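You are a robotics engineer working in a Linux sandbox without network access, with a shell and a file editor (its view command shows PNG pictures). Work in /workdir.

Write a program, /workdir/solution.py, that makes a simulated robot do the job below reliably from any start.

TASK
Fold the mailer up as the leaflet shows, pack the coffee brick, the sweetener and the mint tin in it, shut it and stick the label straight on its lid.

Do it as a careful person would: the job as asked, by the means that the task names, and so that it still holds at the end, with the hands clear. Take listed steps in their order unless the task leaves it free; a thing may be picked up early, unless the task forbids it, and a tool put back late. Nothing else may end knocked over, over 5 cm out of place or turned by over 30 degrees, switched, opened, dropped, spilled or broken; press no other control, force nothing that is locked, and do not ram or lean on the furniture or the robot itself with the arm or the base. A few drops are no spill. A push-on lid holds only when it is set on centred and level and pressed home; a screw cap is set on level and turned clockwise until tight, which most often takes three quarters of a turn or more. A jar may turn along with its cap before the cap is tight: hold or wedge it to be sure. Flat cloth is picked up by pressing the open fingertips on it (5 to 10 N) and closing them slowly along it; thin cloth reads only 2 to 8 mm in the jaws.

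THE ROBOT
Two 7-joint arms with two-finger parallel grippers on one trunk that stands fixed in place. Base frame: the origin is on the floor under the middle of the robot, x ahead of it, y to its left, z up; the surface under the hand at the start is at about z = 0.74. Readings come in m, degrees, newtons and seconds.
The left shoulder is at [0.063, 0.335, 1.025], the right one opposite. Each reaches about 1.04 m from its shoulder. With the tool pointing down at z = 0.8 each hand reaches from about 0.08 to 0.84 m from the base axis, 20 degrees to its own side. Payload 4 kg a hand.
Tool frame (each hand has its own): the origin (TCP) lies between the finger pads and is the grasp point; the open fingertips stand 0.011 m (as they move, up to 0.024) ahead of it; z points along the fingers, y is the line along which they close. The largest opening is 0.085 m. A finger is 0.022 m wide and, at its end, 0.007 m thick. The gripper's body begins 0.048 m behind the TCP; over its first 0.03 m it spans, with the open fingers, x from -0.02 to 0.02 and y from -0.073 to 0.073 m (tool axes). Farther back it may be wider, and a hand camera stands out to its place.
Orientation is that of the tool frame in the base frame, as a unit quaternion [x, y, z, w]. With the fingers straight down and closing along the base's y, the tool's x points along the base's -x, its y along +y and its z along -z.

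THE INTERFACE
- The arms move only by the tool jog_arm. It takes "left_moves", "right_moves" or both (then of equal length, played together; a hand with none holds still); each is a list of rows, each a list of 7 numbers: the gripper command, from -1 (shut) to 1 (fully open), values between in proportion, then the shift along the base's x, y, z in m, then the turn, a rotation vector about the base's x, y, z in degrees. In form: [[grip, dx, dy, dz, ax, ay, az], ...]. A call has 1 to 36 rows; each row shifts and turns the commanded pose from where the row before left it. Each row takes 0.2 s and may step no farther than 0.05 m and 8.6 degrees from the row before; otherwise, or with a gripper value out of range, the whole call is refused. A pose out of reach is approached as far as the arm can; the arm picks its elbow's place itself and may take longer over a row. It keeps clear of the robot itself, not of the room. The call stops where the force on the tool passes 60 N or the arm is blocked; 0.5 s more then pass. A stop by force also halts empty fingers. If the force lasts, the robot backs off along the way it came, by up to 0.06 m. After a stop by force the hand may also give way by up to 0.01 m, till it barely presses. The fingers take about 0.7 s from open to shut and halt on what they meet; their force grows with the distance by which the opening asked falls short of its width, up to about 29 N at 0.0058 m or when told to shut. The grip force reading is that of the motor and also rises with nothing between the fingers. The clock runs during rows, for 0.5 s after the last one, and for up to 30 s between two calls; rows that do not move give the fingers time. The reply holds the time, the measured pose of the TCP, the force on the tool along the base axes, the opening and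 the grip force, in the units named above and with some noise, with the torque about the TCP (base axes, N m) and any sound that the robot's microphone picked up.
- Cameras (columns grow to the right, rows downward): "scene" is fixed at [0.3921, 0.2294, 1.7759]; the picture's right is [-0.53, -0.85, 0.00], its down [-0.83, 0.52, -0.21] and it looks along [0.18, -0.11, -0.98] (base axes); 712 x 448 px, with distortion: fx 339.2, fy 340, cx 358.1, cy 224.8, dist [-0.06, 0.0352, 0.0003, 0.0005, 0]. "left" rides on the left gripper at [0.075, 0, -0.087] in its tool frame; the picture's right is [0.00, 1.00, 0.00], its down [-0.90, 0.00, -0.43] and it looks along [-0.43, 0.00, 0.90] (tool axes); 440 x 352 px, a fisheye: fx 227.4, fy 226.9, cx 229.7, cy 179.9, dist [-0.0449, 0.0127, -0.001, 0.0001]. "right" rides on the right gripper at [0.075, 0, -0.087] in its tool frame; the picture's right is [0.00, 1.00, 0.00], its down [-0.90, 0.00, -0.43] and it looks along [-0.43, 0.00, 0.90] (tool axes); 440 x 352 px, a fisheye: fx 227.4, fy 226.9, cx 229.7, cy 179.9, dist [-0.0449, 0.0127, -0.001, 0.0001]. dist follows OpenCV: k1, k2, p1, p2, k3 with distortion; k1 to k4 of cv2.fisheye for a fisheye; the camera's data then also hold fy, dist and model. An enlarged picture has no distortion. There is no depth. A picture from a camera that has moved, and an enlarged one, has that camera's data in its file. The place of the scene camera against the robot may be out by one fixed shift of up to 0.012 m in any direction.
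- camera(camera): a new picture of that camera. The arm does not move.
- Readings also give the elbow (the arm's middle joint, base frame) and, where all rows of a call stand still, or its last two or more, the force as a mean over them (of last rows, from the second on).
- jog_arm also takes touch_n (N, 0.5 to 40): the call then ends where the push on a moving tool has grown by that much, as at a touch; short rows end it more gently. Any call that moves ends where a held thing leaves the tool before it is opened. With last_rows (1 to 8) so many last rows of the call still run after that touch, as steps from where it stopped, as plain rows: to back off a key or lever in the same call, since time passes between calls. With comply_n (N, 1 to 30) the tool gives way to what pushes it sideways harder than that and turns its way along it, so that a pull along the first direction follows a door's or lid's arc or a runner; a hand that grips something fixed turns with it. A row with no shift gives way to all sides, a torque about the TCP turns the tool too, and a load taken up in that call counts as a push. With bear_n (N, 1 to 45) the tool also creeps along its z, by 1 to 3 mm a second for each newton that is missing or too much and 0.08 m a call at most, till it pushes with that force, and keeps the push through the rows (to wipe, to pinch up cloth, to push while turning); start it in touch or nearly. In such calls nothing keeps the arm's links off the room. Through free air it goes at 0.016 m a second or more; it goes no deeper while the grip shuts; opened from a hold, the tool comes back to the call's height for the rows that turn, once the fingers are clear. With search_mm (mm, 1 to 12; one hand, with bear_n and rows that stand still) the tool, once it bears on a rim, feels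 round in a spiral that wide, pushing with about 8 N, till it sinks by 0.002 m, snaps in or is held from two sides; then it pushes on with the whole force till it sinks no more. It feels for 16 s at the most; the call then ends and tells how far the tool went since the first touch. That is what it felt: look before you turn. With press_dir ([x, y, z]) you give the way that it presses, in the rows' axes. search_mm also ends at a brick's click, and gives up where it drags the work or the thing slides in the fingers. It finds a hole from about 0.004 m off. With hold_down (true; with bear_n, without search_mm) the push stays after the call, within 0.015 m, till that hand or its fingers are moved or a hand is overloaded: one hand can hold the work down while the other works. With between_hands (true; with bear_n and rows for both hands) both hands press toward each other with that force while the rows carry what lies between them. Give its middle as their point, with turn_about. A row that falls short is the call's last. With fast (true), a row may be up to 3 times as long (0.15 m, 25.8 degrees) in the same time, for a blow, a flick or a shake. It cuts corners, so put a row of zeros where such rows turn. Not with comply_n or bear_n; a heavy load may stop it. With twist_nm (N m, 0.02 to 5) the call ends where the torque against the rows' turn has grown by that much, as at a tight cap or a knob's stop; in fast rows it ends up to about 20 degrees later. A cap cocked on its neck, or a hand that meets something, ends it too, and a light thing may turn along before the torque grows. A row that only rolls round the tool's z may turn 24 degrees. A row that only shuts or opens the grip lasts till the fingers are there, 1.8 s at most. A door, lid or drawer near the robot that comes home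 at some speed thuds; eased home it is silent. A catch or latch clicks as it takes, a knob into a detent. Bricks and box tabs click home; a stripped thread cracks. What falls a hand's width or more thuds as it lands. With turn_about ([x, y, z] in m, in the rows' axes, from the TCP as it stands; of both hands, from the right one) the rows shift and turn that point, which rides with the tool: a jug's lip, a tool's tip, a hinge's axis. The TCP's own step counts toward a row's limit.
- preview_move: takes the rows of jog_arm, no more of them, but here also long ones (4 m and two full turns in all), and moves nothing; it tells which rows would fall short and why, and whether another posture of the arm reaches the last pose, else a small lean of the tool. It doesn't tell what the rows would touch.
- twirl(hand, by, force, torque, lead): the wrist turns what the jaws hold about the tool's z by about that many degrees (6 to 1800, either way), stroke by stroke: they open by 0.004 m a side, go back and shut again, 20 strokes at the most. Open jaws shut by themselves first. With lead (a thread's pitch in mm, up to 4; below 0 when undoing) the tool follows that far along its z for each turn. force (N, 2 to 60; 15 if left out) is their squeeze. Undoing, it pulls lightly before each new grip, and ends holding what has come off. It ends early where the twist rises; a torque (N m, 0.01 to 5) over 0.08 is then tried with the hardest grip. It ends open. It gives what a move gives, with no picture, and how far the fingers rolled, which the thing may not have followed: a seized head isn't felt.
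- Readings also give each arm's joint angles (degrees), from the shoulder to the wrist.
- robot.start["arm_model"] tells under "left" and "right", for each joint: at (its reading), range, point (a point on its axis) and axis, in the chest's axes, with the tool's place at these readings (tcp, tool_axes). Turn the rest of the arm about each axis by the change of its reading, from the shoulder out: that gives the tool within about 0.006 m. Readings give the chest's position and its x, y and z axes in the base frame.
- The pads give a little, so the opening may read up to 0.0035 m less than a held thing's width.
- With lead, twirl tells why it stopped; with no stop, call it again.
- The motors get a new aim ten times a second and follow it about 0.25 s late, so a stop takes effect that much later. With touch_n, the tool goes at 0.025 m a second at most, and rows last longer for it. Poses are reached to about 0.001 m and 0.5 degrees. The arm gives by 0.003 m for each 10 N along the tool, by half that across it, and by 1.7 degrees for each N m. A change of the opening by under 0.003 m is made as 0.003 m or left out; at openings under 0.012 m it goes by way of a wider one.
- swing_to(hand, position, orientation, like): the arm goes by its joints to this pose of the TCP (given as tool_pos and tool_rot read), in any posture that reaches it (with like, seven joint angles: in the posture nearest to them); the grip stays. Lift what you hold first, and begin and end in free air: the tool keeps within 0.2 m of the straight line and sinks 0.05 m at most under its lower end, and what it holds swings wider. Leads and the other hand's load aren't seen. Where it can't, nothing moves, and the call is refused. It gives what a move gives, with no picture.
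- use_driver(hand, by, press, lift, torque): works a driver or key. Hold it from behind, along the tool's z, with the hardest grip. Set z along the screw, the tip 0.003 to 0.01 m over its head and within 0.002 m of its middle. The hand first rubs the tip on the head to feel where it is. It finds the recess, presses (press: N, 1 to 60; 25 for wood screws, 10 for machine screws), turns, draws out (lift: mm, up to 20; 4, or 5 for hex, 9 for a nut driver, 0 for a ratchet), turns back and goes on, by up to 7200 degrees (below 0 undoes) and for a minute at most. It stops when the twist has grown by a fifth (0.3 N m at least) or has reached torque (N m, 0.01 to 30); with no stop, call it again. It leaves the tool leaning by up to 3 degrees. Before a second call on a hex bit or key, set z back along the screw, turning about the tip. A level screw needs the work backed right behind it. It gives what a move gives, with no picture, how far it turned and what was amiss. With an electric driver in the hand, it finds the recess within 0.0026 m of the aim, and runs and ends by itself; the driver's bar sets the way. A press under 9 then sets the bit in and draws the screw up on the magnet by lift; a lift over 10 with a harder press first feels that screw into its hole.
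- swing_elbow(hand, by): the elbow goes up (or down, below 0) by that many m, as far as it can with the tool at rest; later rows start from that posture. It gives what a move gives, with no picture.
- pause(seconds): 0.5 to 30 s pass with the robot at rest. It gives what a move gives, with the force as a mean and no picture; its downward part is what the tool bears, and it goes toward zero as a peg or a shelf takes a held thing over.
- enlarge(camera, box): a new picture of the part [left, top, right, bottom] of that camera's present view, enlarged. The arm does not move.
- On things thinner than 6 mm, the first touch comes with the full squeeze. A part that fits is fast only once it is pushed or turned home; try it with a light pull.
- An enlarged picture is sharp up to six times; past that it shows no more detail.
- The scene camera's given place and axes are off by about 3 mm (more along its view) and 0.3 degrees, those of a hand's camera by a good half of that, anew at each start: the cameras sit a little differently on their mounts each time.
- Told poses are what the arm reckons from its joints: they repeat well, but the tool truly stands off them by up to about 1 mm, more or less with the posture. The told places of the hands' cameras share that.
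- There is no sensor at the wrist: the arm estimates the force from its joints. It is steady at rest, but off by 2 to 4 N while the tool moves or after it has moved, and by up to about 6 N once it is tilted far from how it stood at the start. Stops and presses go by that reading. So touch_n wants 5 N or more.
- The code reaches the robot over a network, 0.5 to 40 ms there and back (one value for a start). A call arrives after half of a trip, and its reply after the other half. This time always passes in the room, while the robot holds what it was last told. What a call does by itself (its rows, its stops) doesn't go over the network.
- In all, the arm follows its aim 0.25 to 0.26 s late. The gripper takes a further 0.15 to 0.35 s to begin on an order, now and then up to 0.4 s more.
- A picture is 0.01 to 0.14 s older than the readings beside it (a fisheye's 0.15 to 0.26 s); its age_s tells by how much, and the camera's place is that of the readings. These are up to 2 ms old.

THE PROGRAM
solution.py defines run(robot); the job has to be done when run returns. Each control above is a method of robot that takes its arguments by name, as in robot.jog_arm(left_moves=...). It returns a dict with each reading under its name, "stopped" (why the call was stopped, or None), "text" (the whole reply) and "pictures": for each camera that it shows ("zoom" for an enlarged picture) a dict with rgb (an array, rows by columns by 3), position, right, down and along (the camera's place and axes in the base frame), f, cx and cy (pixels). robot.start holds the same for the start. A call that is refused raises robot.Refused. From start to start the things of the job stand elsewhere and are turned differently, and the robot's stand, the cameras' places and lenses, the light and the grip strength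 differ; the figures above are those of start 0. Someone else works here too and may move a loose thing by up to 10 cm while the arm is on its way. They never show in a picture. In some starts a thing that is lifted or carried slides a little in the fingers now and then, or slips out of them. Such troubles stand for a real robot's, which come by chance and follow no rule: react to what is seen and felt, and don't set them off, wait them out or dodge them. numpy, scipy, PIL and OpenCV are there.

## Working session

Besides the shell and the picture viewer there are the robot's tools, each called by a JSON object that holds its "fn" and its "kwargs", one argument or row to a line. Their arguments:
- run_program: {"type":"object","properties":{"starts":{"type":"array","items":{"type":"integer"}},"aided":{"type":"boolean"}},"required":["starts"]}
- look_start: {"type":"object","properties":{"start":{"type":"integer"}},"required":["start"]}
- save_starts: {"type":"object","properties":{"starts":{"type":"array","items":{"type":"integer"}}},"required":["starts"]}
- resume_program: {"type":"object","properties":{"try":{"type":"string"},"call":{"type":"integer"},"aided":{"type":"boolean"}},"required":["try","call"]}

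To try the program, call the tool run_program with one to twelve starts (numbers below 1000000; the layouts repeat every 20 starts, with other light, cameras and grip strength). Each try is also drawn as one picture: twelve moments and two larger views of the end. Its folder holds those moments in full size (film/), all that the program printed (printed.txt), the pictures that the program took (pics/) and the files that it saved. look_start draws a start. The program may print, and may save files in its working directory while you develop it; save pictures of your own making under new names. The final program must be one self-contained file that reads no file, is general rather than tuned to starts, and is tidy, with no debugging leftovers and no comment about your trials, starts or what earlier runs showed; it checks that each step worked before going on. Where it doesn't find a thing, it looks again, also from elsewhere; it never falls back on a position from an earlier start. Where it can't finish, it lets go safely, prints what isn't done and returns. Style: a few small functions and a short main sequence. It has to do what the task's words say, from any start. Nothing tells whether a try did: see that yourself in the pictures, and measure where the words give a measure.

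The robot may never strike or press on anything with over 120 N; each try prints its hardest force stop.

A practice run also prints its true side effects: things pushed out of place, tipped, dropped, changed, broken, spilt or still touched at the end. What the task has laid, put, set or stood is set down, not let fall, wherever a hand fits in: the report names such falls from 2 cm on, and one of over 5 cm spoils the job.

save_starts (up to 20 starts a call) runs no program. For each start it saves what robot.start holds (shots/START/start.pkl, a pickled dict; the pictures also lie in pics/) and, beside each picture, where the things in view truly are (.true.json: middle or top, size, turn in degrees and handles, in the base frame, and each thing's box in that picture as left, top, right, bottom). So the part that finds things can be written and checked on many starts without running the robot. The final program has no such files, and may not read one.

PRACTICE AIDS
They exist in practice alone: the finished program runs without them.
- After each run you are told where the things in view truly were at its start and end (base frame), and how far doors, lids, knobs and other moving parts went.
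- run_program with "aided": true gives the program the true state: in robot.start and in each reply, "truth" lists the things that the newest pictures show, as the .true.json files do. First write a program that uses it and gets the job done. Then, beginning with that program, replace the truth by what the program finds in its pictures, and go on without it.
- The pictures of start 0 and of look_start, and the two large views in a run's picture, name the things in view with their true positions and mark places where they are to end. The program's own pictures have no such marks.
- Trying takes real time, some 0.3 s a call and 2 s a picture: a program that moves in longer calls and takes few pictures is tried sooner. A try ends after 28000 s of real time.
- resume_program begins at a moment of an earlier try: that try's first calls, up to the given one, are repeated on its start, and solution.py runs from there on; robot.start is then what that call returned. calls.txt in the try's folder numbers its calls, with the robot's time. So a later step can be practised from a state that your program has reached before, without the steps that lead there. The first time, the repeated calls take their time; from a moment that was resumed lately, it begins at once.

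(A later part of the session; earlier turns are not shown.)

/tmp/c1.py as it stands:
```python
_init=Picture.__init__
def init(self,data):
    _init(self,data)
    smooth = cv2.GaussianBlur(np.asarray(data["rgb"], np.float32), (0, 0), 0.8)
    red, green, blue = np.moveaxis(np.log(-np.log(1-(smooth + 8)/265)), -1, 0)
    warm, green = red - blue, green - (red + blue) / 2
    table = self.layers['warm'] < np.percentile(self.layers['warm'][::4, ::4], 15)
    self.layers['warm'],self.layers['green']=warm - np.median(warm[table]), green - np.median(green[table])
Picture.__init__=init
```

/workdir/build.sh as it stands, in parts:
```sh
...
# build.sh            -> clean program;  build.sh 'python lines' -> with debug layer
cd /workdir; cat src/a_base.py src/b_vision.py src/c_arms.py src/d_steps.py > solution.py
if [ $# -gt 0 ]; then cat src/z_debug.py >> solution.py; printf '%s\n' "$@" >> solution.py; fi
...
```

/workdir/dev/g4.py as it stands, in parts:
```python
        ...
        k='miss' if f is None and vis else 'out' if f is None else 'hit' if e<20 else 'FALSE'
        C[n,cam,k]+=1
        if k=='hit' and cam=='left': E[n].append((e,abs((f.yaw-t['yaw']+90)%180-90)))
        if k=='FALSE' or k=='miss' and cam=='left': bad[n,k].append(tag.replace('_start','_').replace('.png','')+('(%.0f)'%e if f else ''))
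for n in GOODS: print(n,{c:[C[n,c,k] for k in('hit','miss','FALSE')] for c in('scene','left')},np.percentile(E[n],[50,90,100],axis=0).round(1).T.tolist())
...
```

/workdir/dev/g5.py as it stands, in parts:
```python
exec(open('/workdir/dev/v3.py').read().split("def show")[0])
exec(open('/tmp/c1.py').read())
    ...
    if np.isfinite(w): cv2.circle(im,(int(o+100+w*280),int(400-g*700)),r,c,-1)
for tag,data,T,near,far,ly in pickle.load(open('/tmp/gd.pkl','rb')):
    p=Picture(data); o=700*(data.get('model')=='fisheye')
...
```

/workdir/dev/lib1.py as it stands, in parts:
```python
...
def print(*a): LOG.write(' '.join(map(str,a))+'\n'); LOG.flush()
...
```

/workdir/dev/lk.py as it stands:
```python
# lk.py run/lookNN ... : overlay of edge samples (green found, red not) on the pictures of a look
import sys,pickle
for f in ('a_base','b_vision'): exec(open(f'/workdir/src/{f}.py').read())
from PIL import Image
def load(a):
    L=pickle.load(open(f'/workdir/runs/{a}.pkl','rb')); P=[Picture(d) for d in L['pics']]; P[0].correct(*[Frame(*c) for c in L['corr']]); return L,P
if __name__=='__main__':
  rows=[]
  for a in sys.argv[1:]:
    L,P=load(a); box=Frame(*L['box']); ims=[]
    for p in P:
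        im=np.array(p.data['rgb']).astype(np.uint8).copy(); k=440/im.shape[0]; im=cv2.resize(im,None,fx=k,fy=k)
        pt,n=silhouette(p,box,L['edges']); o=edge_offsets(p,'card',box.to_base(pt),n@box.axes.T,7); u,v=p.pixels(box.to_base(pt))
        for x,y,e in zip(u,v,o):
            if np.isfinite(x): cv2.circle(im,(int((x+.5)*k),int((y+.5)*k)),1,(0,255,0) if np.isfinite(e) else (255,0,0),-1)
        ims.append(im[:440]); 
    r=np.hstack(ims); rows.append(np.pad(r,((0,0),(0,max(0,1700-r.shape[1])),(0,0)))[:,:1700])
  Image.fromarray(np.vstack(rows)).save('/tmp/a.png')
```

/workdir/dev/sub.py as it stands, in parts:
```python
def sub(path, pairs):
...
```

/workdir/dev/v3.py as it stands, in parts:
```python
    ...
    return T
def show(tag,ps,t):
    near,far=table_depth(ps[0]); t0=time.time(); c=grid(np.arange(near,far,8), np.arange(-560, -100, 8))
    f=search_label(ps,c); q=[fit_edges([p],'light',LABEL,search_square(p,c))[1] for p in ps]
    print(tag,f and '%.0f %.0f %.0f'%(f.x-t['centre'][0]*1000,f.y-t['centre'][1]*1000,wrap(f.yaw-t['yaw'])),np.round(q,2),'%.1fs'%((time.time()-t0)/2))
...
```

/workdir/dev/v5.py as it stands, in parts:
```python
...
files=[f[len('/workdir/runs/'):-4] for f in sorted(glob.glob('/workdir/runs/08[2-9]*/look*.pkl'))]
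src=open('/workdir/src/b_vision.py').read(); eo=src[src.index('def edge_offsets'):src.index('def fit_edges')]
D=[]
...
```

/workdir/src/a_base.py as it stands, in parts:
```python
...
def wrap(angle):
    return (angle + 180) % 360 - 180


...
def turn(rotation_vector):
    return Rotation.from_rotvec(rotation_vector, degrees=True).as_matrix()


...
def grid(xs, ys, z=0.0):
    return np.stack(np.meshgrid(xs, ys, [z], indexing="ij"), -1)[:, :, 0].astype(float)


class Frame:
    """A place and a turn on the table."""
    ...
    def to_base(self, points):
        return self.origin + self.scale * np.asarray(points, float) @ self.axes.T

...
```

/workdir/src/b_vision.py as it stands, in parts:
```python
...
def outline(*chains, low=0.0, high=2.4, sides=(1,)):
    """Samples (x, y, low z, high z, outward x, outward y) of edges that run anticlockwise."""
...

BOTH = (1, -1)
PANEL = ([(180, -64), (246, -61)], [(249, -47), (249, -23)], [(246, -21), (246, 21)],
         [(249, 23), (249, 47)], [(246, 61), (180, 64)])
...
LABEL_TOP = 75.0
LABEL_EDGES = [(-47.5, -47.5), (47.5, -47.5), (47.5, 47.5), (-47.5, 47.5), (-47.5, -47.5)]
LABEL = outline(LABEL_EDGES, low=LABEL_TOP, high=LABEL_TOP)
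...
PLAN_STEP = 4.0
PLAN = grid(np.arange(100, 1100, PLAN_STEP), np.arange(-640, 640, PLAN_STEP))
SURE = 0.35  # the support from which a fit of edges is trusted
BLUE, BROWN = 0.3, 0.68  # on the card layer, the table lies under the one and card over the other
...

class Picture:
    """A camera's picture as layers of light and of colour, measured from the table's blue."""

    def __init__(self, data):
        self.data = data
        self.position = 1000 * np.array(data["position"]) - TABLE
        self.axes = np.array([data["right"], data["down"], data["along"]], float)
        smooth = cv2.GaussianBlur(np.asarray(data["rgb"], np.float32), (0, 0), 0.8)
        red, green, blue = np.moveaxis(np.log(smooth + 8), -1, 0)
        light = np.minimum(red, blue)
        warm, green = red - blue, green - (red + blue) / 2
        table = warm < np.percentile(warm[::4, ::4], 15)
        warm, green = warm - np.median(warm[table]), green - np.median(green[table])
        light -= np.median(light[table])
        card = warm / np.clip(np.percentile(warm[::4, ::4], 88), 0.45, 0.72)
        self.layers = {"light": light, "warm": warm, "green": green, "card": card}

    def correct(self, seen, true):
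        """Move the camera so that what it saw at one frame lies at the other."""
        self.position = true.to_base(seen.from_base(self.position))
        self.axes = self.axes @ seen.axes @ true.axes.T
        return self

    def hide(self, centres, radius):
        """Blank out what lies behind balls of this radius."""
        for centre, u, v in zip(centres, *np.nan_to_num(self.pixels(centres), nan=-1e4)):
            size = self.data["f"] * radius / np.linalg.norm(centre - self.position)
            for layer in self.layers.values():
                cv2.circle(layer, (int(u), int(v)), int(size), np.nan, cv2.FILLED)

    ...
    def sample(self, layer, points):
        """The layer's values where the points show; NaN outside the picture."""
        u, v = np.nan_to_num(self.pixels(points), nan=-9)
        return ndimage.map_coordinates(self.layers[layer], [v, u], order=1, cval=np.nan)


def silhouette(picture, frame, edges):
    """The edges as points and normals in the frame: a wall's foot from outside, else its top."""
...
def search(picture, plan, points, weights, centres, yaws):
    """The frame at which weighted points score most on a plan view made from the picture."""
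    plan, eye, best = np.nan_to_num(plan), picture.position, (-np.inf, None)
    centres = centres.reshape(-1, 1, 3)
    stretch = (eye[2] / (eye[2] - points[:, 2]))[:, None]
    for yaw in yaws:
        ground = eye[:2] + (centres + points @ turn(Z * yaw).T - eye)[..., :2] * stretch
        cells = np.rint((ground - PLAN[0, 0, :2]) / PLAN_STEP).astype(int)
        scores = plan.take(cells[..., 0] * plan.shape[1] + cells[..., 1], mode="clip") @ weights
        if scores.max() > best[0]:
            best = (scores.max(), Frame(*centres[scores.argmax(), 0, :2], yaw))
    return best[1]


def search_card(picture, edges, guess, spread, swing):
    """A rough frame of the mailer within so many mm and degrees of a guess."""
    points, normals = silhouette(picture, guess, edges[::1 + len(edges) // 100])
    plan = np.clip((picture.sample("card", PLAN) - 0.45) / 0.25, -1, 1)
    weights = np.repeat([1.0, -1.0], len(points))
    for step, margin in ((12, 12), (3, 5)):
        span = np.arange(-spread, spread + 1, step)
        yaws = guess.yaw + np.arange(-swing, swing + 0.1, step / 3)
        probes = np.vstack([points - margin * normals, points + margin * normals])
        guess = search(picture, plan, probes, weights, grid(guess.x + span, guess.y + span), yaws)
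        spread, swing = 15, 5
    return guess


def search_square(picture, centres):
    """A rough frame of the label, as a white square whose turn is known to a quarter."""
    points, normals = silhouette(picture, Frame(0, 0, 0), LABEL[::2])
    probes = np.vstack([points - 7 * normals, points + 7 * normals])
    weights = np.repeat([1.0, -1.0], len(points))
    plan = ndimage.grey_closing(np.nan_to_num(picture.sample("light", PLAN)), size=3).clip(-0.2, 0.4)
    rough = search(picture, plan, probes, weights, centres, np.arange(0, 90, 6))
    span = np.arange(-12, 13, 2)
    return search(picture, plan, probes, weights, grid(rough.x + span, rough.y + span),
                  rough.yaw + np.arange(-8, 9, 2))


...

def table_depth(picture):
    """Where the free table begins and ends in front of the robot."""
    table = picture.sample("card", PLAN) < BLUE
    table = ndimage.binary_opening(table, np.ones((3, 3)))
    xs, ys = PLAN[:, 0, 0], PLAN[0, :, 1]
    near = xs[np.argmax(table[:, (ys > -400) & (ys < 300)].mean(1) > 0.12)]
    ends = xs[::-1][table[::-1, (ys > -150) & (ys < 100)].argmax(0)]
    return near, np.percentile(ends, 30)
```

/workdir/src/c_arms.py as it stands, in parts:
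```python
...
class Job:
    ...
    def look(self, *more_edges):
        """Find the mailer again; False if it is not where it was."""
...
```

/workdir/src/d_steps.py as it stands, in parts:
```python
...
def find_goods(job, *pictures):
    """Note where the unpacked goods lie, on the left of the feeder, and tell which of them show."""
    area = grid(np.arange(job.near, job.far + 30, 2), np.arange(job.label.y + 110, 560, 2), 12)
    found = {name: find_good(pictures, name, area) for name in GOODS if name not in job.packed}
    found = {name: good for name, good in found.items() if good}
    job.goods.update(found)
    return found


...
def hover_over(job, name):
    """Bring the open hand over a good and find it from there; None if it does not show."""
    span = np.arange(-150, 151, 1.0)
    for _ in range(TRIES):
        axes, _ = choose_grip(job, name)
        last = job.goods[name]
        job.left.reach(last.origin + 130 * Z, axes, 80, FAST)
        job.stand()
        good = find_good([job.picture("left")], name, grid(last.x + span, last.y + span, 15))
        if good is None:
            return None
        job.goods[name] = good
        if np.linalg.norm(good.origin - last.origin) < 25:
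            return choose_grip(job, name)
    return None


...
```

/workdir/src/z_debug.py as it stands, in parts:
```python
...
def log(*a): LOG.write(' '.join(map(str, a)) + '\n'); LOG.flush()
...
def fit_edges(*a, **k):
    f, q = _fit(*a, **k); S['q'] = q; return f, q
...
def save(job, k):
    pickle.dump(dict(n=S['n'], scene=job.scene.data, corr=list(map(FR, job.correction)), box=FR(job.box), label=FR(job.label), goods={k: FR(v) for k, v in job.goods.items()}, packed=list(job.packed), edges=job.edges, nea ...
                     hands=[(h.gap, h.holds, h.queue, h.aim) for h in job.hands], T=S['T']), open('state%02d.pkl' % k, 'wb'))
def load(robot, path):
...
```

View /tmp/a.png

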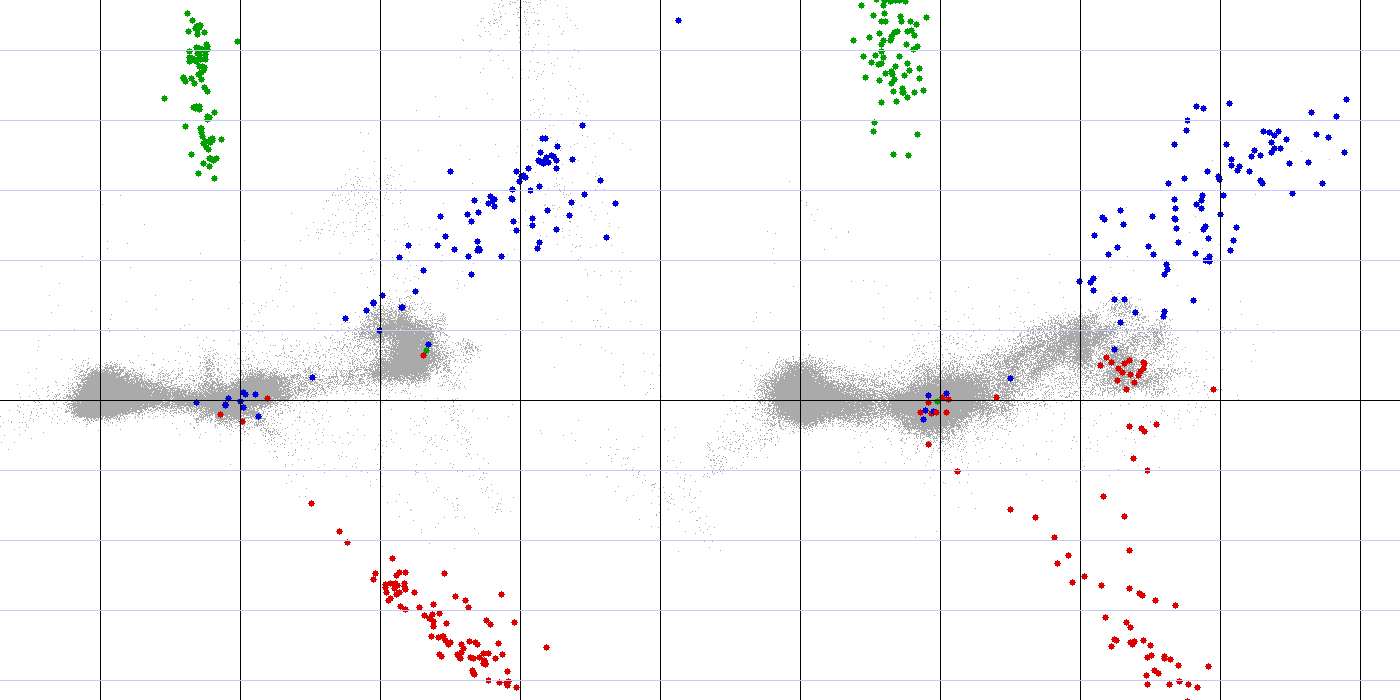

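```bash
cd /workdir && cat /tmp/c1.py > /tmp/c2.py && cat >> /tmp/c2.py <<'EOF'
GOODS = {  # length, width and how strongly a warmth and a greenness are its colour
    "coffee brick": (82, 48, lambda warm, green: -green * (warm > 0.6)),
    "sweetener": (76, 46, lambda warm, green: green * (warm > 0.8)),
    "mint tin": (51, 51, lambda warm, green: green * (warm < 0.6) / 2),
}
import os
LV=eval(os.environ.get('LV','(0.2,0.16,0.13,0.11)')); GROW=int(os.environ.get('GROW',0)); LIM=int(os.environ.get('LIM',40)); WH=float(os.environ.get('WH',.3))
def find_good(pictures, name, area):
    length, width, colour = GOODS[name]
    step, best = area[1, 0, 0] - area[0, 0, 0], (LIM, None)
    for picture in pictures:
      warm,green=picture.sample("warm", area), picture.sample("green", area)
      for level in LV:
        mask = (colour(warm,green)>level).astype(np.uint8)
        mask = cv2.morphologyEx(mask, cv2.MORPH_CLOSE, np.ones((int(34 / step) | 1,) * 2))
        masks=[mask]
        if GROW:
            k=cv2.getStructuringElement(cv2.MORPH_ELLIPSE,(int(2*GROW/step)|1,)*2)
            masks.append(cv2.dilate(cv2.morphologyEx(mask,cv2.MORPH_OPEN,k),k)&(warm>WH)|mask)
        for mask in masks:
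          for contour in cv2.findContours(mask.T.copy(), cv2.RETR_EXTERNAL, cv2.CHAIN_APPROX_SIMPLE)[0]:
            centre, size, angle = cv2.minAreaRect(contour)
            misfit = abs(max(size) * step - length) + abs(min(size) * step - width)
            if misfit < best[0]:
                x, y = area[0, 0, :2] + step * np.array(centre)
                best = (misfit, Frame(x, y, angle + 90 * (size[1] > size[0])))
    return best[1]
EOF
python3 dev/g4.py /tmp/c2.py; echo; GROW=12 python3 dev/g4.py /tmp/c2.py
```

```text
coffee brick {'scene': [53, 3, 3], 'left': [48, 0, 0]} [[5.0, 10.0, 17.5], [0.6, 3.0, 5.2]]
sweetener {'scene': [60, 14, 5], 'left': [73, 0, 4]} [[5.5, 8.5, 15.0], [0.5, 3.5, 10.5]]
mint tin {'scene': [89, 0, 0], 'left': [84, 0, 1]} [[2.9, 5.6, 12.4], [58.2, 81.3, 88.0]]
('coffee brick', 'FALSE') shot8/scene(141) 083_8/003(347) 086_77/003(22)
('sweetener', 'FALSE') shot12/left(458) shot13/scene(283) shot16/scene(23) 083_8/look01(255) 084_25/003(23) 084_25/220_scene(25) 084_25/222_scene(23) 084_29/208_left(28) 086_23/201_left(362)
('mint tin', 'FALSE') 086_58/219_left(24)

coffee brick {'scene': [53, 2, 4], 'left': [48, 0, 0]} [[4.6, 10.0, 18.0], [0.6, 3.0, 5.2]]
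sweetener {'scene': [60, 11, 8], 'left': [72, 0, 5]} [[5.0, 8.6, 16.1], [0.5, 3.6, 21.1]]
mint tin {'scene': [89, 0, 0], 'left': [84, 0, 1]} [[2.9, 5.6, 12.4], [59.6, 86.0, 88.0]]
('coffee brick', 'FALSE') shot8/scene(480) 083_8/003(347) 086_77/003(22) 086_77/096_scene(26)
('sweetener', 'FALSE') shot9/scene(183) shot12/left(458) shot13/scene(283) shot16/scene(23) 083_8/look01(255) 084_25/003(23) 084_25/220_scene(24) 084_25/222_scene(23) 084_29/208_left(29) 085_33/003(198) 086_23/look01(355) 086_23/201_left(362) 086_42/096_scene(22)
('mint tin', 'FALSE') 086_58/219_left(24)
```

```bash
cd /workdir && cat > dev/g6.py <<'EOF'
exec(open('/workdir/dev/v3.py').read().split("def show")[0])
exec(open(sys.argv[1]).read())
import warnings; warnings.simplefilter('ignore')
ims=[]
for tag,data,T,near,far,ly in pickle.load(open('/tmp/gd.pkl','rb')):
    t=tag.replace('_start','_').replace('.png','')
    if t not in sys.argv[2:]: continue
    p=Picture(data); area=grid(np.arange(near,far+30,2),np.arange(ly+110,560,2),12)
    for i,k in enumerate('RGB'): p.layers[k]=np.float32(data['rgb'][...,i])
    im=np.ascontiguousarray(np.nan_to_num(np.dstack([p.sample(k,area) for k in 'RGB'])).astype(np.uint8))
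    for n,c in zip(GOODS,((255,0,255),(0,0,0),(0,255,255))):
        f=find_good([p],n,area)
        if f:
            l,w=GOODS[n][:2]; q=f.to_base([(l/2,w/2,0),(-l/2,w/2,0),(-l/2,-w/2,0),(l/2,-w/2,0)])
            cv2.polylines(im,[np.int32((q[:,:2]-area[0,0,:2])[:,::-1]/2)],True,c,1)
    im=np.ascontiguousarray(im[::-1,::-1]); im=np.pad(im,((0,max(0,340-im.shape[0])),(0,max(0,420-im.shape[1])),(0,0)))[:340,:420].copy()
    cv2.putText(im,t,(2,335),0,.5,(255,255,0),1); ims.append(im)
while len(ims)%4: ims.append(ims[0]*0)
Image.fromarray(np.vstack([np.hstack(ims[i:i+4]) for i in range(0,len(ims),4)])).save('/tmp/a.png')
EOF
python3 dev/g6.py /tmp/c2.py shot8/scene 083_8/003 086_77/003 shot12/left shot13/scene shot16/scene 083_8/look01 084_25/003 084_25/220_scene 084_29/208_left 086_23/201_left 086_58/219_left
```

```text
(no output)
```

View /tmp/a.png

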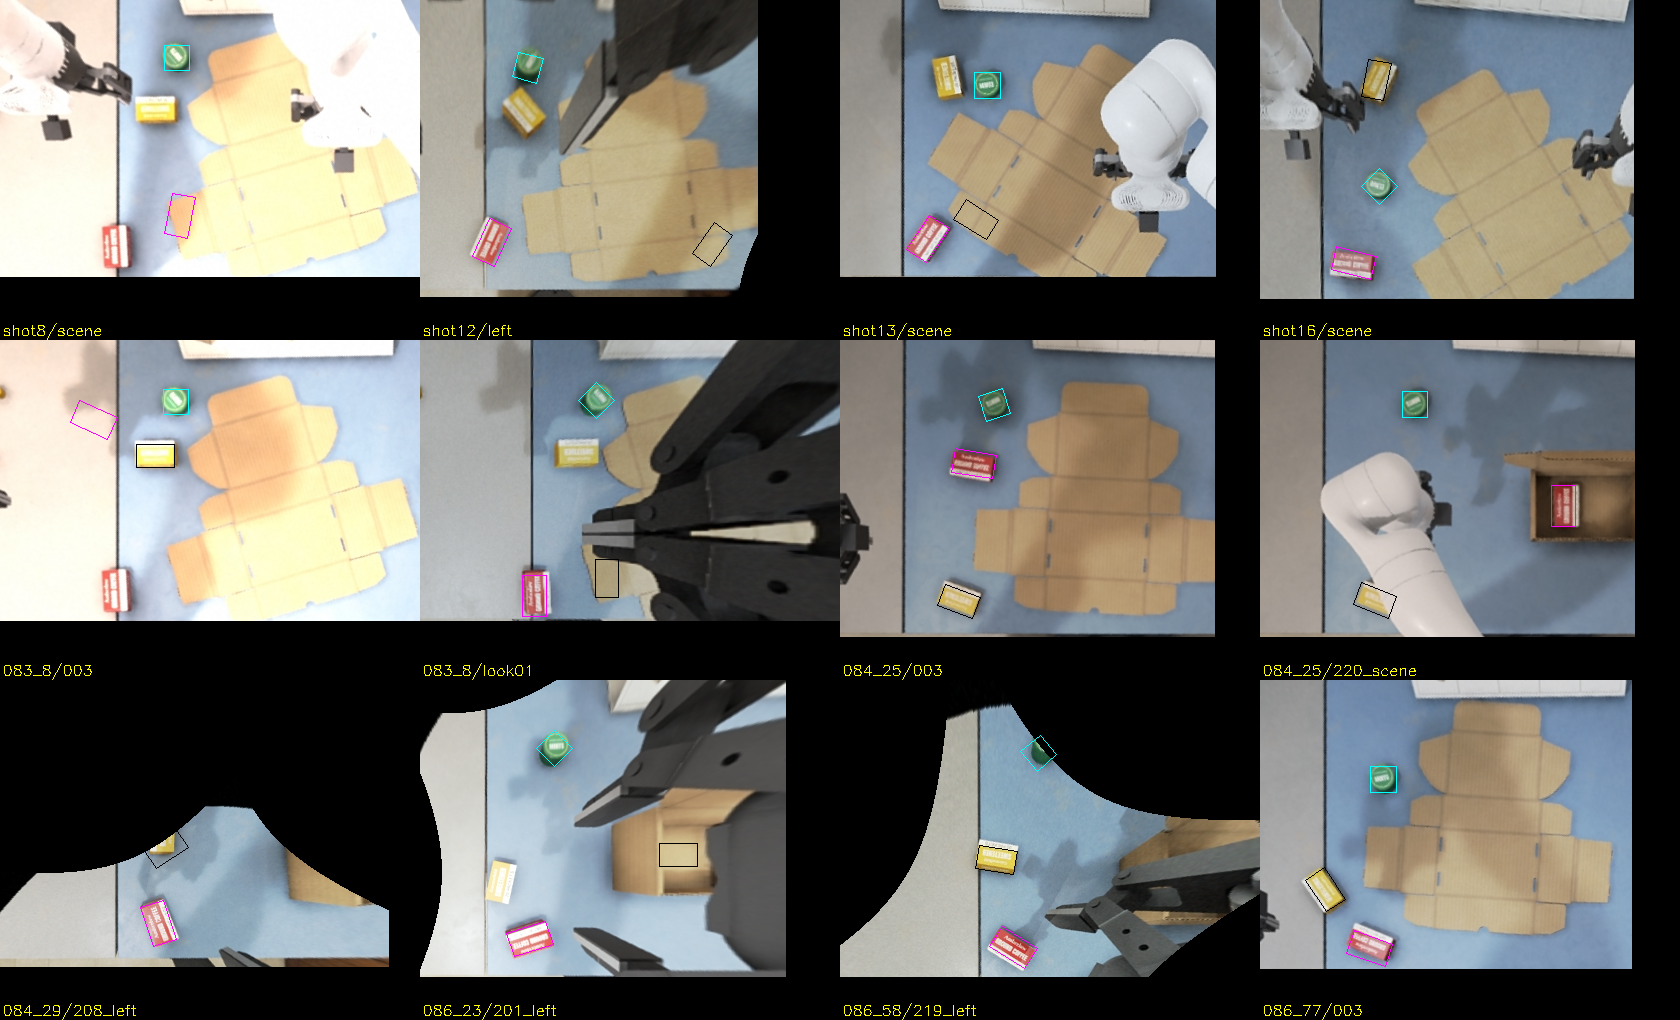

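```bash
cd /workdir && cat /tmp/c1.py > /tmp/c3.py && cat >> /tmp/c3.py <<'EOF'
import os
EV=lambda k,d: eval(os.environ.get(k,d))
LIM,WH,IN,OUT_,CL=EV('LIM','.25'),EV('WH','.15'),EV('IN','3'),EV('OUT','6'),EV('CL','5')
GOODS = {  # length, width and how strongly a warmth and a greenness are its colour
    "coffee brick": (82, 48, lambda warm, green: (-green-.03) * (warm > 0.6)/.2),
    "sweetener": (76, 46, lambda warm, green: (green-.05) * (warm > 0.75)/.18),
    "mint tin": (51, 51, lambda warm, green: (green-.05) * (warm < 0.6) / .3),
}
def search2(picture, plan, points, weights, centres, yaws):
    plan, eye, best = np.nan_to_num(plan), picture.position, (-np.inf, None)
    centres = centres.reshape(-1, 1, 3)
    stretch = (eye[2] / (eye[2] - points[:, 2]))[:, None]
    for yaw in yaws:
        ground = eye[:2] + (centres + points @ turn(Z * yaw).T - eye)[..., :2] * stretch
        cells = np.rint((ground - PLAN[0, 0, :2]) / PLAN_STEP).astype(int)
        scores = plan.take(cells[..., 0] * plan.shape[1] + cells[..., 1], mode="clip") @ weights
        if scores.max() > best[0]:
            best = (scores.max(), Frame(*centres[scores.argmax(), 0, :2], yaw))
    return best
SC=[]
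def find_good(pictures, name, area):
    length, width, colour = GOODS[name]
    x,y=length/2,width/2
    edges = outline([(-x,-y),(x,-y),(x,y),(-x,y),(-x,-y)], low=15, high=15)
    best=(LIM,None)
    for picture in pictures:
        points,normals=silhouette(picture,Frame(0,0,0),edges)
        warm,green=picture.sample("warm", PLAN), picture.sample("green", PLAN)
        plan=ndimage.grey_closing(np.nan_to_num(colour(warm,green)).clip(0,1),size=CL)+WH*(warm>.3)
        probes=np.vstack([points*(.5,.5,1),points-IN*normals,points+OUT_*normals]); weights=np.repeat([.5,.5,-1],len(points))/len(points)
        s,g=search2(picture,plan,probes,weights,area[::4,::4]*(1,1,0),np.arange(0,180,15))
        span=np.arange(-10,10.1,1)
        s,g=search2(picture,plan,probes,weights,grid(g.x+span,g.y+span),g.yaw+np.arange(-12,12.1,1))
        SC.append(s)
        if s>best[0]: best=(s,g)
    return best[1]
EOF
sed -i "s/('(%.0f)'%e if f else '')/('(%.0f %.2f)'%(e,SC[-1]) if f else '')/; s/^C=coll/SC=globals().get('SC',[0]); HS=collections.defaultdict(list); C=coll/; s/^        C\[n,cam,k\]+=1/        C[n,cam,k]+=1; HS[n,cam,k].append(SC[-1])/; s/e<20/e<30/" dev/g4.py; echo "for k,v in sorted(HS.items()): print(k,np.percentile(v,[0,5,20,50,95,100]).round(2))" >> dev/g4.py; time python3 dev/g4.py /tmp/c3.py
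```

```text
coffee brick {'scene': [58, 1, 0], 'left': [49, 0, 0]} [[3.6, 8.9, 29.4], [1.0, 4.0, 87.0]]
sweetener {'scene': [69, 9, 1], 'left': [77, 0, 0]} [[3.6, 8.4, 24.7], [1.0, 7.0, 89.0]]
mint tin {'scene': [89, 0, 0], 'left': [84, 0, 1]} [[3.5, 8.1, 11.4], [53.5, 85.7, 90.0]]
('sweetener', 'FALSE') 084_25/220_scene(32 0.59)
('mint tin', 'FALSE') 086_58/219_left(31 0.50)
('coffee brick', 'left', 'hit') [0.26 0.67 0.88 0.96 1.08 1.12]
('coffee brick', 'left', 'out') [0.11 0.11 0.13 0.16 0.21 0.21]
('coffee brick', 'scene', 'hit') [0.26 0.56 0.82 0.93 1.02 1.05]
('coffee brick', 'scene', 'miss') [0.12 0.12 0.12 0.12 0.12 0.12]
('mint tin', 'left', 'FALSE') [0.5 0.5 0.5 0.5 0.5 0.5]
('mint tin', 'left', 'hit') [0.51 0.72 0.78 0.89 0.98 0.99]
('mint tin', 'left', 'out') [0.09 0.09 0.09 0.1  0.18 0.24]
('mint tin', 'scene', 'hit') [0.5  0.76 0.92 0.94 0.97 1.01]
('sweetener', 'left', 'hit') [0.43 0.58 0.76 0.89 1.   1.07]
('sweetener', 'left', 'out') [0.1  0.11 0.11 0.13 0.15 0.15]
('sweetener', 'scene', 'FALSE') [0.59 0.59 0.59 0.59 0.59 0.59]
('sweetener', 'scene', 'hit') [0.29 0.38 0.7  0.85 1.   1.07]
('sweetener', 'scene', 'miss') [0.09 0.1  0.11 0.18 0.2  0.2 ]
real	8m4.206s
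user	14m55.417s
sys	0m31.983s
```

```bash
cd /workdir && cat dev/sub.py && python3 - <<'EOF'
exec(open('dev/sub.py').read())
sub('b_vision.py',[
(('GOODS = {  # length','class Picture'),'''GOODS = {  # length, width, and how much a warmth and a greenness look like it (1 is fully)
    "coffee brick": (82, 48, lambda warm, green: (warm > 0.6) * (-green - 0.03) / 0.2),
    "sweetener": (76, 46, lambda warm, green: (warm > 0.75) * (green - 0.05) / 0.18),
    "mint tin": (51, 51, lambda warm, green: (warm < 0.6) * (green - 0.05) / 0.3),
}


'''),
(('        smooth = cv2.Gauss','    def correct'),'''        smooth = cv2.GaussianBlur(np.asarray(data["rgb"], np.float32), (0, 0), 0.8) + 8
        red, _, blue = np.moveaxis(np.log(smooth), -1, 0)
        layers = {"light": np.minimum(red, blue), "card": red - blue}
        red, green, blue = np.moveaxis(np.log(-np.log(1 - smooth / 265)), -1, 0)  # highlights unbleached
        layers.update(warm=red - blue, green=green - (red + blue) / 2)
        table = layers["card"] < np.percentile(layers["card"][::4, ::4], 15)
        self.layers = {name: layer - np.median(layer[table]) for name, layer in layers.items()}
        self.layers["card"] /= np.clip(np.percentile(self.layers["card"][::4, ::4], 88), 0.45, 0.72)

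'''),
('''    """The frame at which weighted points score most on a plan view made from the picture."""
    plan, eye, best = np.nan_to_num(plan), picture.position, (-np.inf, None)''','''    """The frame at which weighted points score most on a plan view of the picture, and that score."""
    plan, eye, best = np.nan_to_num(plan), picture.position, (None, -np.inf)'''),
('''        if scores.max() > best[0]:
            best = (scores.max(), Frame(*centres[scores.argmax(), 0, :2], yaw))
    return best[1]''','''        if scores.max() > best[1]:
            best = (Frame(*centres[scores.argmax(), 0, :2], yaw), scores.max())
    return best'''),
('        guess = search(picture','        guess, _ = search(picture'),
('    rough = search(picture, plan, probes, weights, centres, np','    rough, _ = search(picture, plan, probes, weights, centres, np'),
('''                  rough.yaw + np.arange(-8, 9, 2))''','''                  rough.yaw + np.arange(-8, 9, 2))[0]'''),
(('def find_good(','def table_depth'),'''def find_good(pictures, name, centres):
    """The frame of a good near one of the centres, x along its length; None if it does not show."""
    length, width, likeness = GOODS[name]
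    edges, span, fits = outline(rectangle(length, width), low=15, high=15), np.arange(-9, 10, 1.5), []
    for picture in pictures:
        warm, green = (np.nan_to_num(picture.sample(layer, PLAN)) for layer in ("warm", "green"))
        plan = ndimage.grey_closing(likeness(warm, green).clip(0, 1), size=5) + 0.15 * (warm > 0.3)
        points, normals = silhouette(picture, Frame(0, 0, 0), edges)
        probes = np.vstack([points * (0.5, 0.5, 1), points - 3 * normals, points + 6 * normals])
        weights = np.repeat([0.5, 0.5, -1], len(points)) / len(points)
        rough, _ = search(picture, plan, probes[::2], weights[::2], centres, np.arange(0, 180, 20))
        fits.append(search(picture, plan, probes, weights, grid(rough.x + span, rough.y + span),
                           rough.yaw + np.arange(-16, 17)))
    good, score = max(fits, key=lambda fit: fit[1])
    return good if score > SURE else None


'''),
('''BOTH = (1, -1)
''','''def rectangle(length, width):
    return np.array([(-1, -1), (1, -1), (1, 1), (-1, 1), (-1, -1)]) * (length / 2, width / 2)


BOTH = (1, -1)
'''),
('LABEL_EDGES = [(-47.5, -47.5), (47.5, -47.5), (47.5, 47.5), (-47.5, 47.5), (-47.5, -47.5)]','LABEL_EDGES = rectangle(95, 95)'),
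('SURE = 0.35  # the support from which a fit of edges is trusted','SURE = 0.35  # the support or score from which a fit is trusted'),
])
sub('d_steps.py',[
('''    area = grid(np.arange(job.near, job.far + 30, 2), np.arange(job.label.y + 110, 560, 2), 12)
    found = {name: find_good(pictures, name, area) for name in GOODS if name not in job.packed}''','''    centres = grid(np.arange(job.near, job.far + 30, 10), np.arange(job.label.y + 130, 560, 10))
    found = {name: find_good(pictures, name, centres) for name in GOODS if name not in job.packed}'''),
('span = np.arange(-150, 151, 1.0)','span = np.arange(-130, 131, 10)'),
('grid(last.x + span, last.y + span, 15))','grid(last.x + span, last.y + span))'),
])
EOF
sed -i 's/area=grid(np.arange(near,far+30,2),np.arange(ly+110,560,2),12)/area=grid(np.arange(near,far+30,10),np.arange(ly+130,560,10))/' dev/g4.py; sed -i '$d' dev/g4.py; export OMP_NUM_THREADS=1 OPENBLAS_NUM_THREADS=1; time timeout 150 python3 dev/g4.py
```

```text
def sub(path, pairs):
    s=open('/workdir/src/'+path).read()
    for a,b in pairs:
        if isinstance(a,tuple):
            i=s.index(a[0]); j=s.index(a[1],i); s=s[:i]+b+s[j:]
        else:
            assert s.count(a)==1,(a,s.count(a)); s=s.replace(a,b)
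    open('/workdir/src/'+path,'w').write(s)
coffee brick {'scene': [57, 2, 0], 'left': [47, 1, 0]} [[4.1, 8.7, 24.5], [1.0, 3.4, 5.0]]
sweetener {'scene': [66, 12, 1], 'left': [77, 0, 0]} [[3.8, 8.1, 22.1], [1.0, 5.0, 83.0]]
mint tin {'scene': [89, 0, 0], 'left': [84, 0, 1]} [[3.5, 7.8, 15.9], [63.0, 86.0, 89.0]]
('sweetener', 'FALSE') 084_25/220_scene(33 0.00)
('coffee brick', 'miss') 084_28/197_left
('mint tin', 'FALSE') 086_58/219_left(31 0.00)
real	2m26.516s
user	2m19.053s
sys	0m7.331s
```

```bash
cd /workdir && python3 dev/lk.py 086_start42/look19 086_start42/look23 086_start58/look18
```

```text
(no output)
```

View /tmp/a.png

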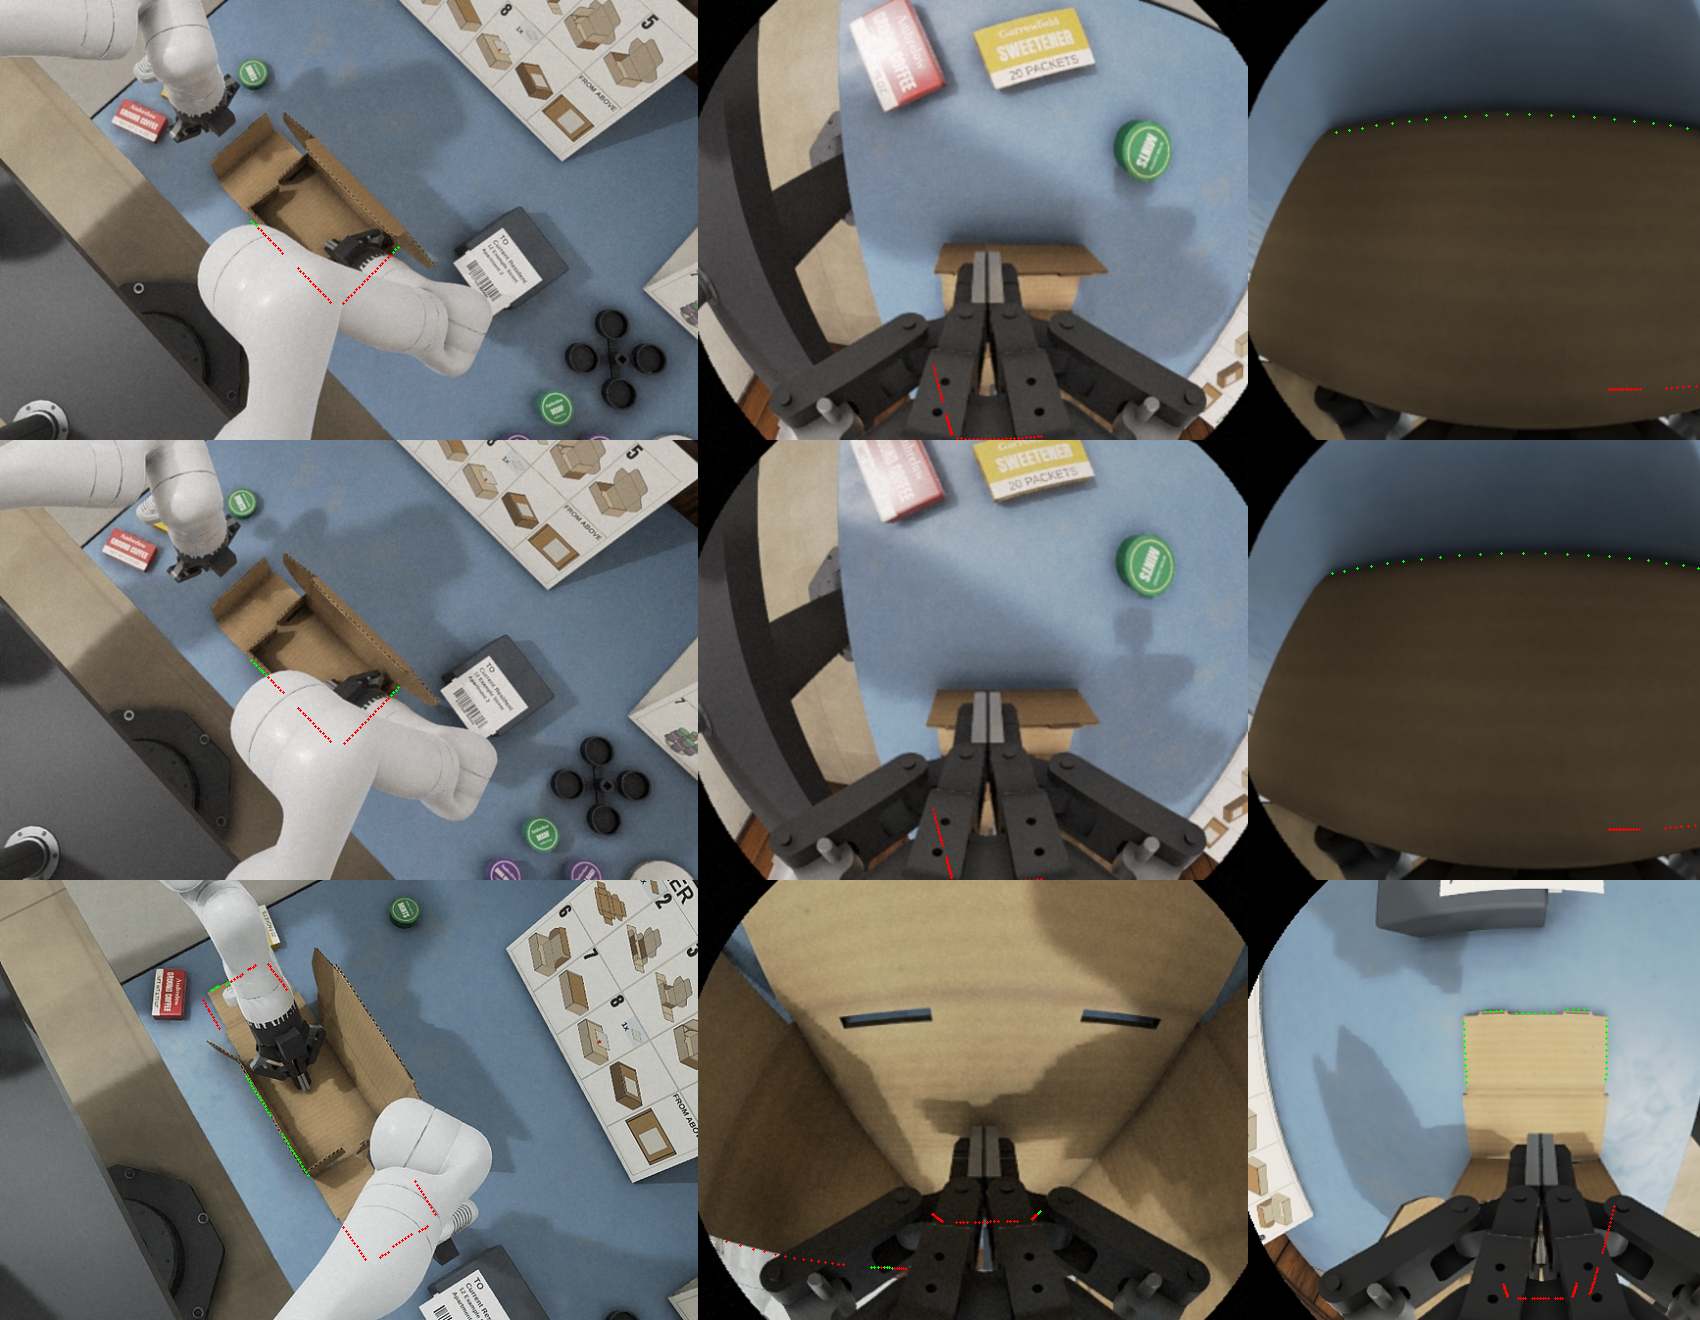

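```bash
cd /workdir && cat > dev/e1.py <<'EOF'
exec(open('/workdir/dev/v3.py').read().split("def show")[0])
import re,collections
R=collections.defaultdict(list)
for d in sorted(glob.glob('/workdir/runs/08[4-6]_start*')):
    step=None
    for l in open(d+'/log.txt'):
        if l.startswith('=='): step=l.split()[1]+l.split()[2]
        m=re.match(r'  look(\d+)',l)
        if not m or not re.match(r'(5|6|7|8|13|14)[a-z]',step): continue
        L=pickle.load(open(d+'/look%02d.pkl'%int(m.group(1)),'rb')); e=L['edges']
        wall=np.isclose(e[:,3],69.7)
        if not wall.any() or 'mailer' not in L['T']: continue
        P=[Picture(x) for x in L['pics']]; P[0].correct(*[Frame(*c) for c in L['corr']])
        for a in L.get('arms',[]): P[0].hide(a,65)
        t=L['T']['mailer']; tr=np.multiply(t['centre'][:2],1000); row=[]
        for k in (1,2,3,0):
            ee=np.vstack([e[~wall],e[wall][::k]]) if k else e[~wall]
            f,q=fit_edges(P,'card',ee,Frame(tr[0]+1,tr[1]-1,t['yaw'])); row.append((abs(f.x-tr[0]),abs(wrap(f.yaw-t['yaw'])),q))
        R[step].append(row)
for s,v in R.items():
    v=np.array(v); print(s.ljust(20),len(v),' | '.join('ex %.1f/%.1f yaw %.1f q %.2f/%.2f'%(np.percentile(v[:,i,0],80),v[:,i,0].max(),v[:,i,1].max(),v[:,i,2].min(),np.percentile(v[:,i,2],15)) for i in range(4)))
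EOF
export OMP_NUM_THREADS=1 OPENBLAS_NUM_THREADS=1; time python3 dev/e1.py
```

```text
5raise_lid           11 ex 2.1/4.0 yaw 0.8 q 0.70/0.80 | ex 2.0/2.3 yaw 0.6 q 0.70/0.78 | ex 2.0/2.3 yaw 0.6 q 0.70/0.78 | ex 2.2/2.4 yaw 0.6 q 0.70/0.80
6crease_back_wall    11 ex 1.7/3.4 yaw 0.6 q 0.70/1.00 | ex 1.7/3.3 yaw 0.6 q 0.70/1.00 | ex 1.7/3.3 yaw 0.6 q 0.70/1.00 | ex 1.9/3.2 yaw 0.6 q 0.70/1.00
7place_for_side      11 ex 1.7/2.9 yaw 0.7 q 0.50/0.62 | ex 1.5/2.4 yaw 0.5 q 0.50/0.62 | ex 1.5/2.4 yaw 0.5 q 0.50/0.62 | ex 1.5/2.4 yaw 0.5 q 0.50/0.62
8fold_ears           28 ex 1.7/6.8 yaw 1.0 q 0.50/0.50 | ex 1.6/4.6 yaw 1.0 q 0.50/0.50 | ex 1.6/4.6 yaw 1.0 q 0.50/0.50 | ex 1.7/2.7 yaw 0.7 q 0.50/0.50
13place_for_side     10 ex 2.2/3.6 yaw 1.0 q 0.81/0.92 | ex 2.2/3.4 yaw 1.0 q 0.84/0.93 | ex 2.2/3.5 yaw 1.0 q 0.94/1.01 | ex 1.5/2.9 yaw 0.6 q 1.09/1.42
14fold_ears          22 ex 1.6/3.4 yaw 0.6 q 0.57/0.68 | ex 1.5/3.3 yaw 0.6 q 0.59/0.70 | ex 1.4/3.1 yaw 0.5 q 0.66/0.79 | ex 2.1/2.4 yaw 0.8 q 0.91/1.14
8place_for_side      2 ex 1.1/1.4 yaw 0.3 q 0.50/0.65 | ex 1.1/1.3 yaw 0.3 q 0.50/0.65 | ex 1.2/1.4 yaw 0.3 q 0.50/0.65 | ex 1.2/1.4 yaw 0.3 q 0.50/0.65
real	0m13.108s
user	0m12.481s
sys	0m0.488s
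```

```bash
cd /workdir && ls runs/086_start58/ runs/086_start58/film | tr '\n' ' '; sed -n '88,93p' runs/086_start58/calls.txt; grep -n "row 36" -A3 runs/086_start58/printed.txt | head; ls runs/086_start58/pics | grep png | sed -n '36,52p' | tr '\n' ' '
```

```text
runs/086_start58/: calls.txt film film.png log.txt look01.pkl look02.pkl look03.pkl look04.pkl look05.pkl look06.pkl look07.pkl look08.pkl look09.pkl look10.pkl look11.pkl look12.pkl look13.pkl look14.pkl look15.pkl look16.pkl look17.pkl look18.pkl look19.pkl look20.pkl look21.pkl look22.pkl look23.pkl look24.pkl look25.pkl look26.pkl look27.pkl look28.pkl look29.pkl look30.pkl look31.pkl look32.pkl look33.pkl look34.pkl look35.pkl pics printed.txt solution.py state00.pkl state01.pkl state02.pkl state03.pkl state04.pkl state05.pkl state06.pkl state07.pkl state08.pkl state09.pkl state10.pkl state11.pkl state12.pkl state13.pkl state14.pkl state15.pkl state16.pkl state17.pkl state18.pkl state19.pkl state20.pkl state21.pkl state22.pkl state23.pkl state24.pkl state25.pkl state26.pkl state27.pkl state28.pkl state29.pkl state30.pkl state99.pkl  runs/086_start58/film: 00_0s.png 01_25s.png 02_49s.png 03_94s.png 04_120s.png 05_143s.png 06_187s.png 07_241s.png 08_306s.png 09_424s.png 10_505s.png 11_613s.png 88 160.6 s jog_arm
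89 161.3 s jog_arm
90 169.1 s jog_arm
91 177.2 s jog_arm
92 180.5 s jog_arm
93 184.0 s jog_arm
094_left.png 095_right.png 096_scene.png 098_zoom.png 099_left.png 100_right.png 105_zoom.png 106_left.png 107_right.png 118_zoom.png 119_left.png 120_right.png 121_scene.png 123_zoom.png 124_left.png 125_right.png 130_zoom.png 
```

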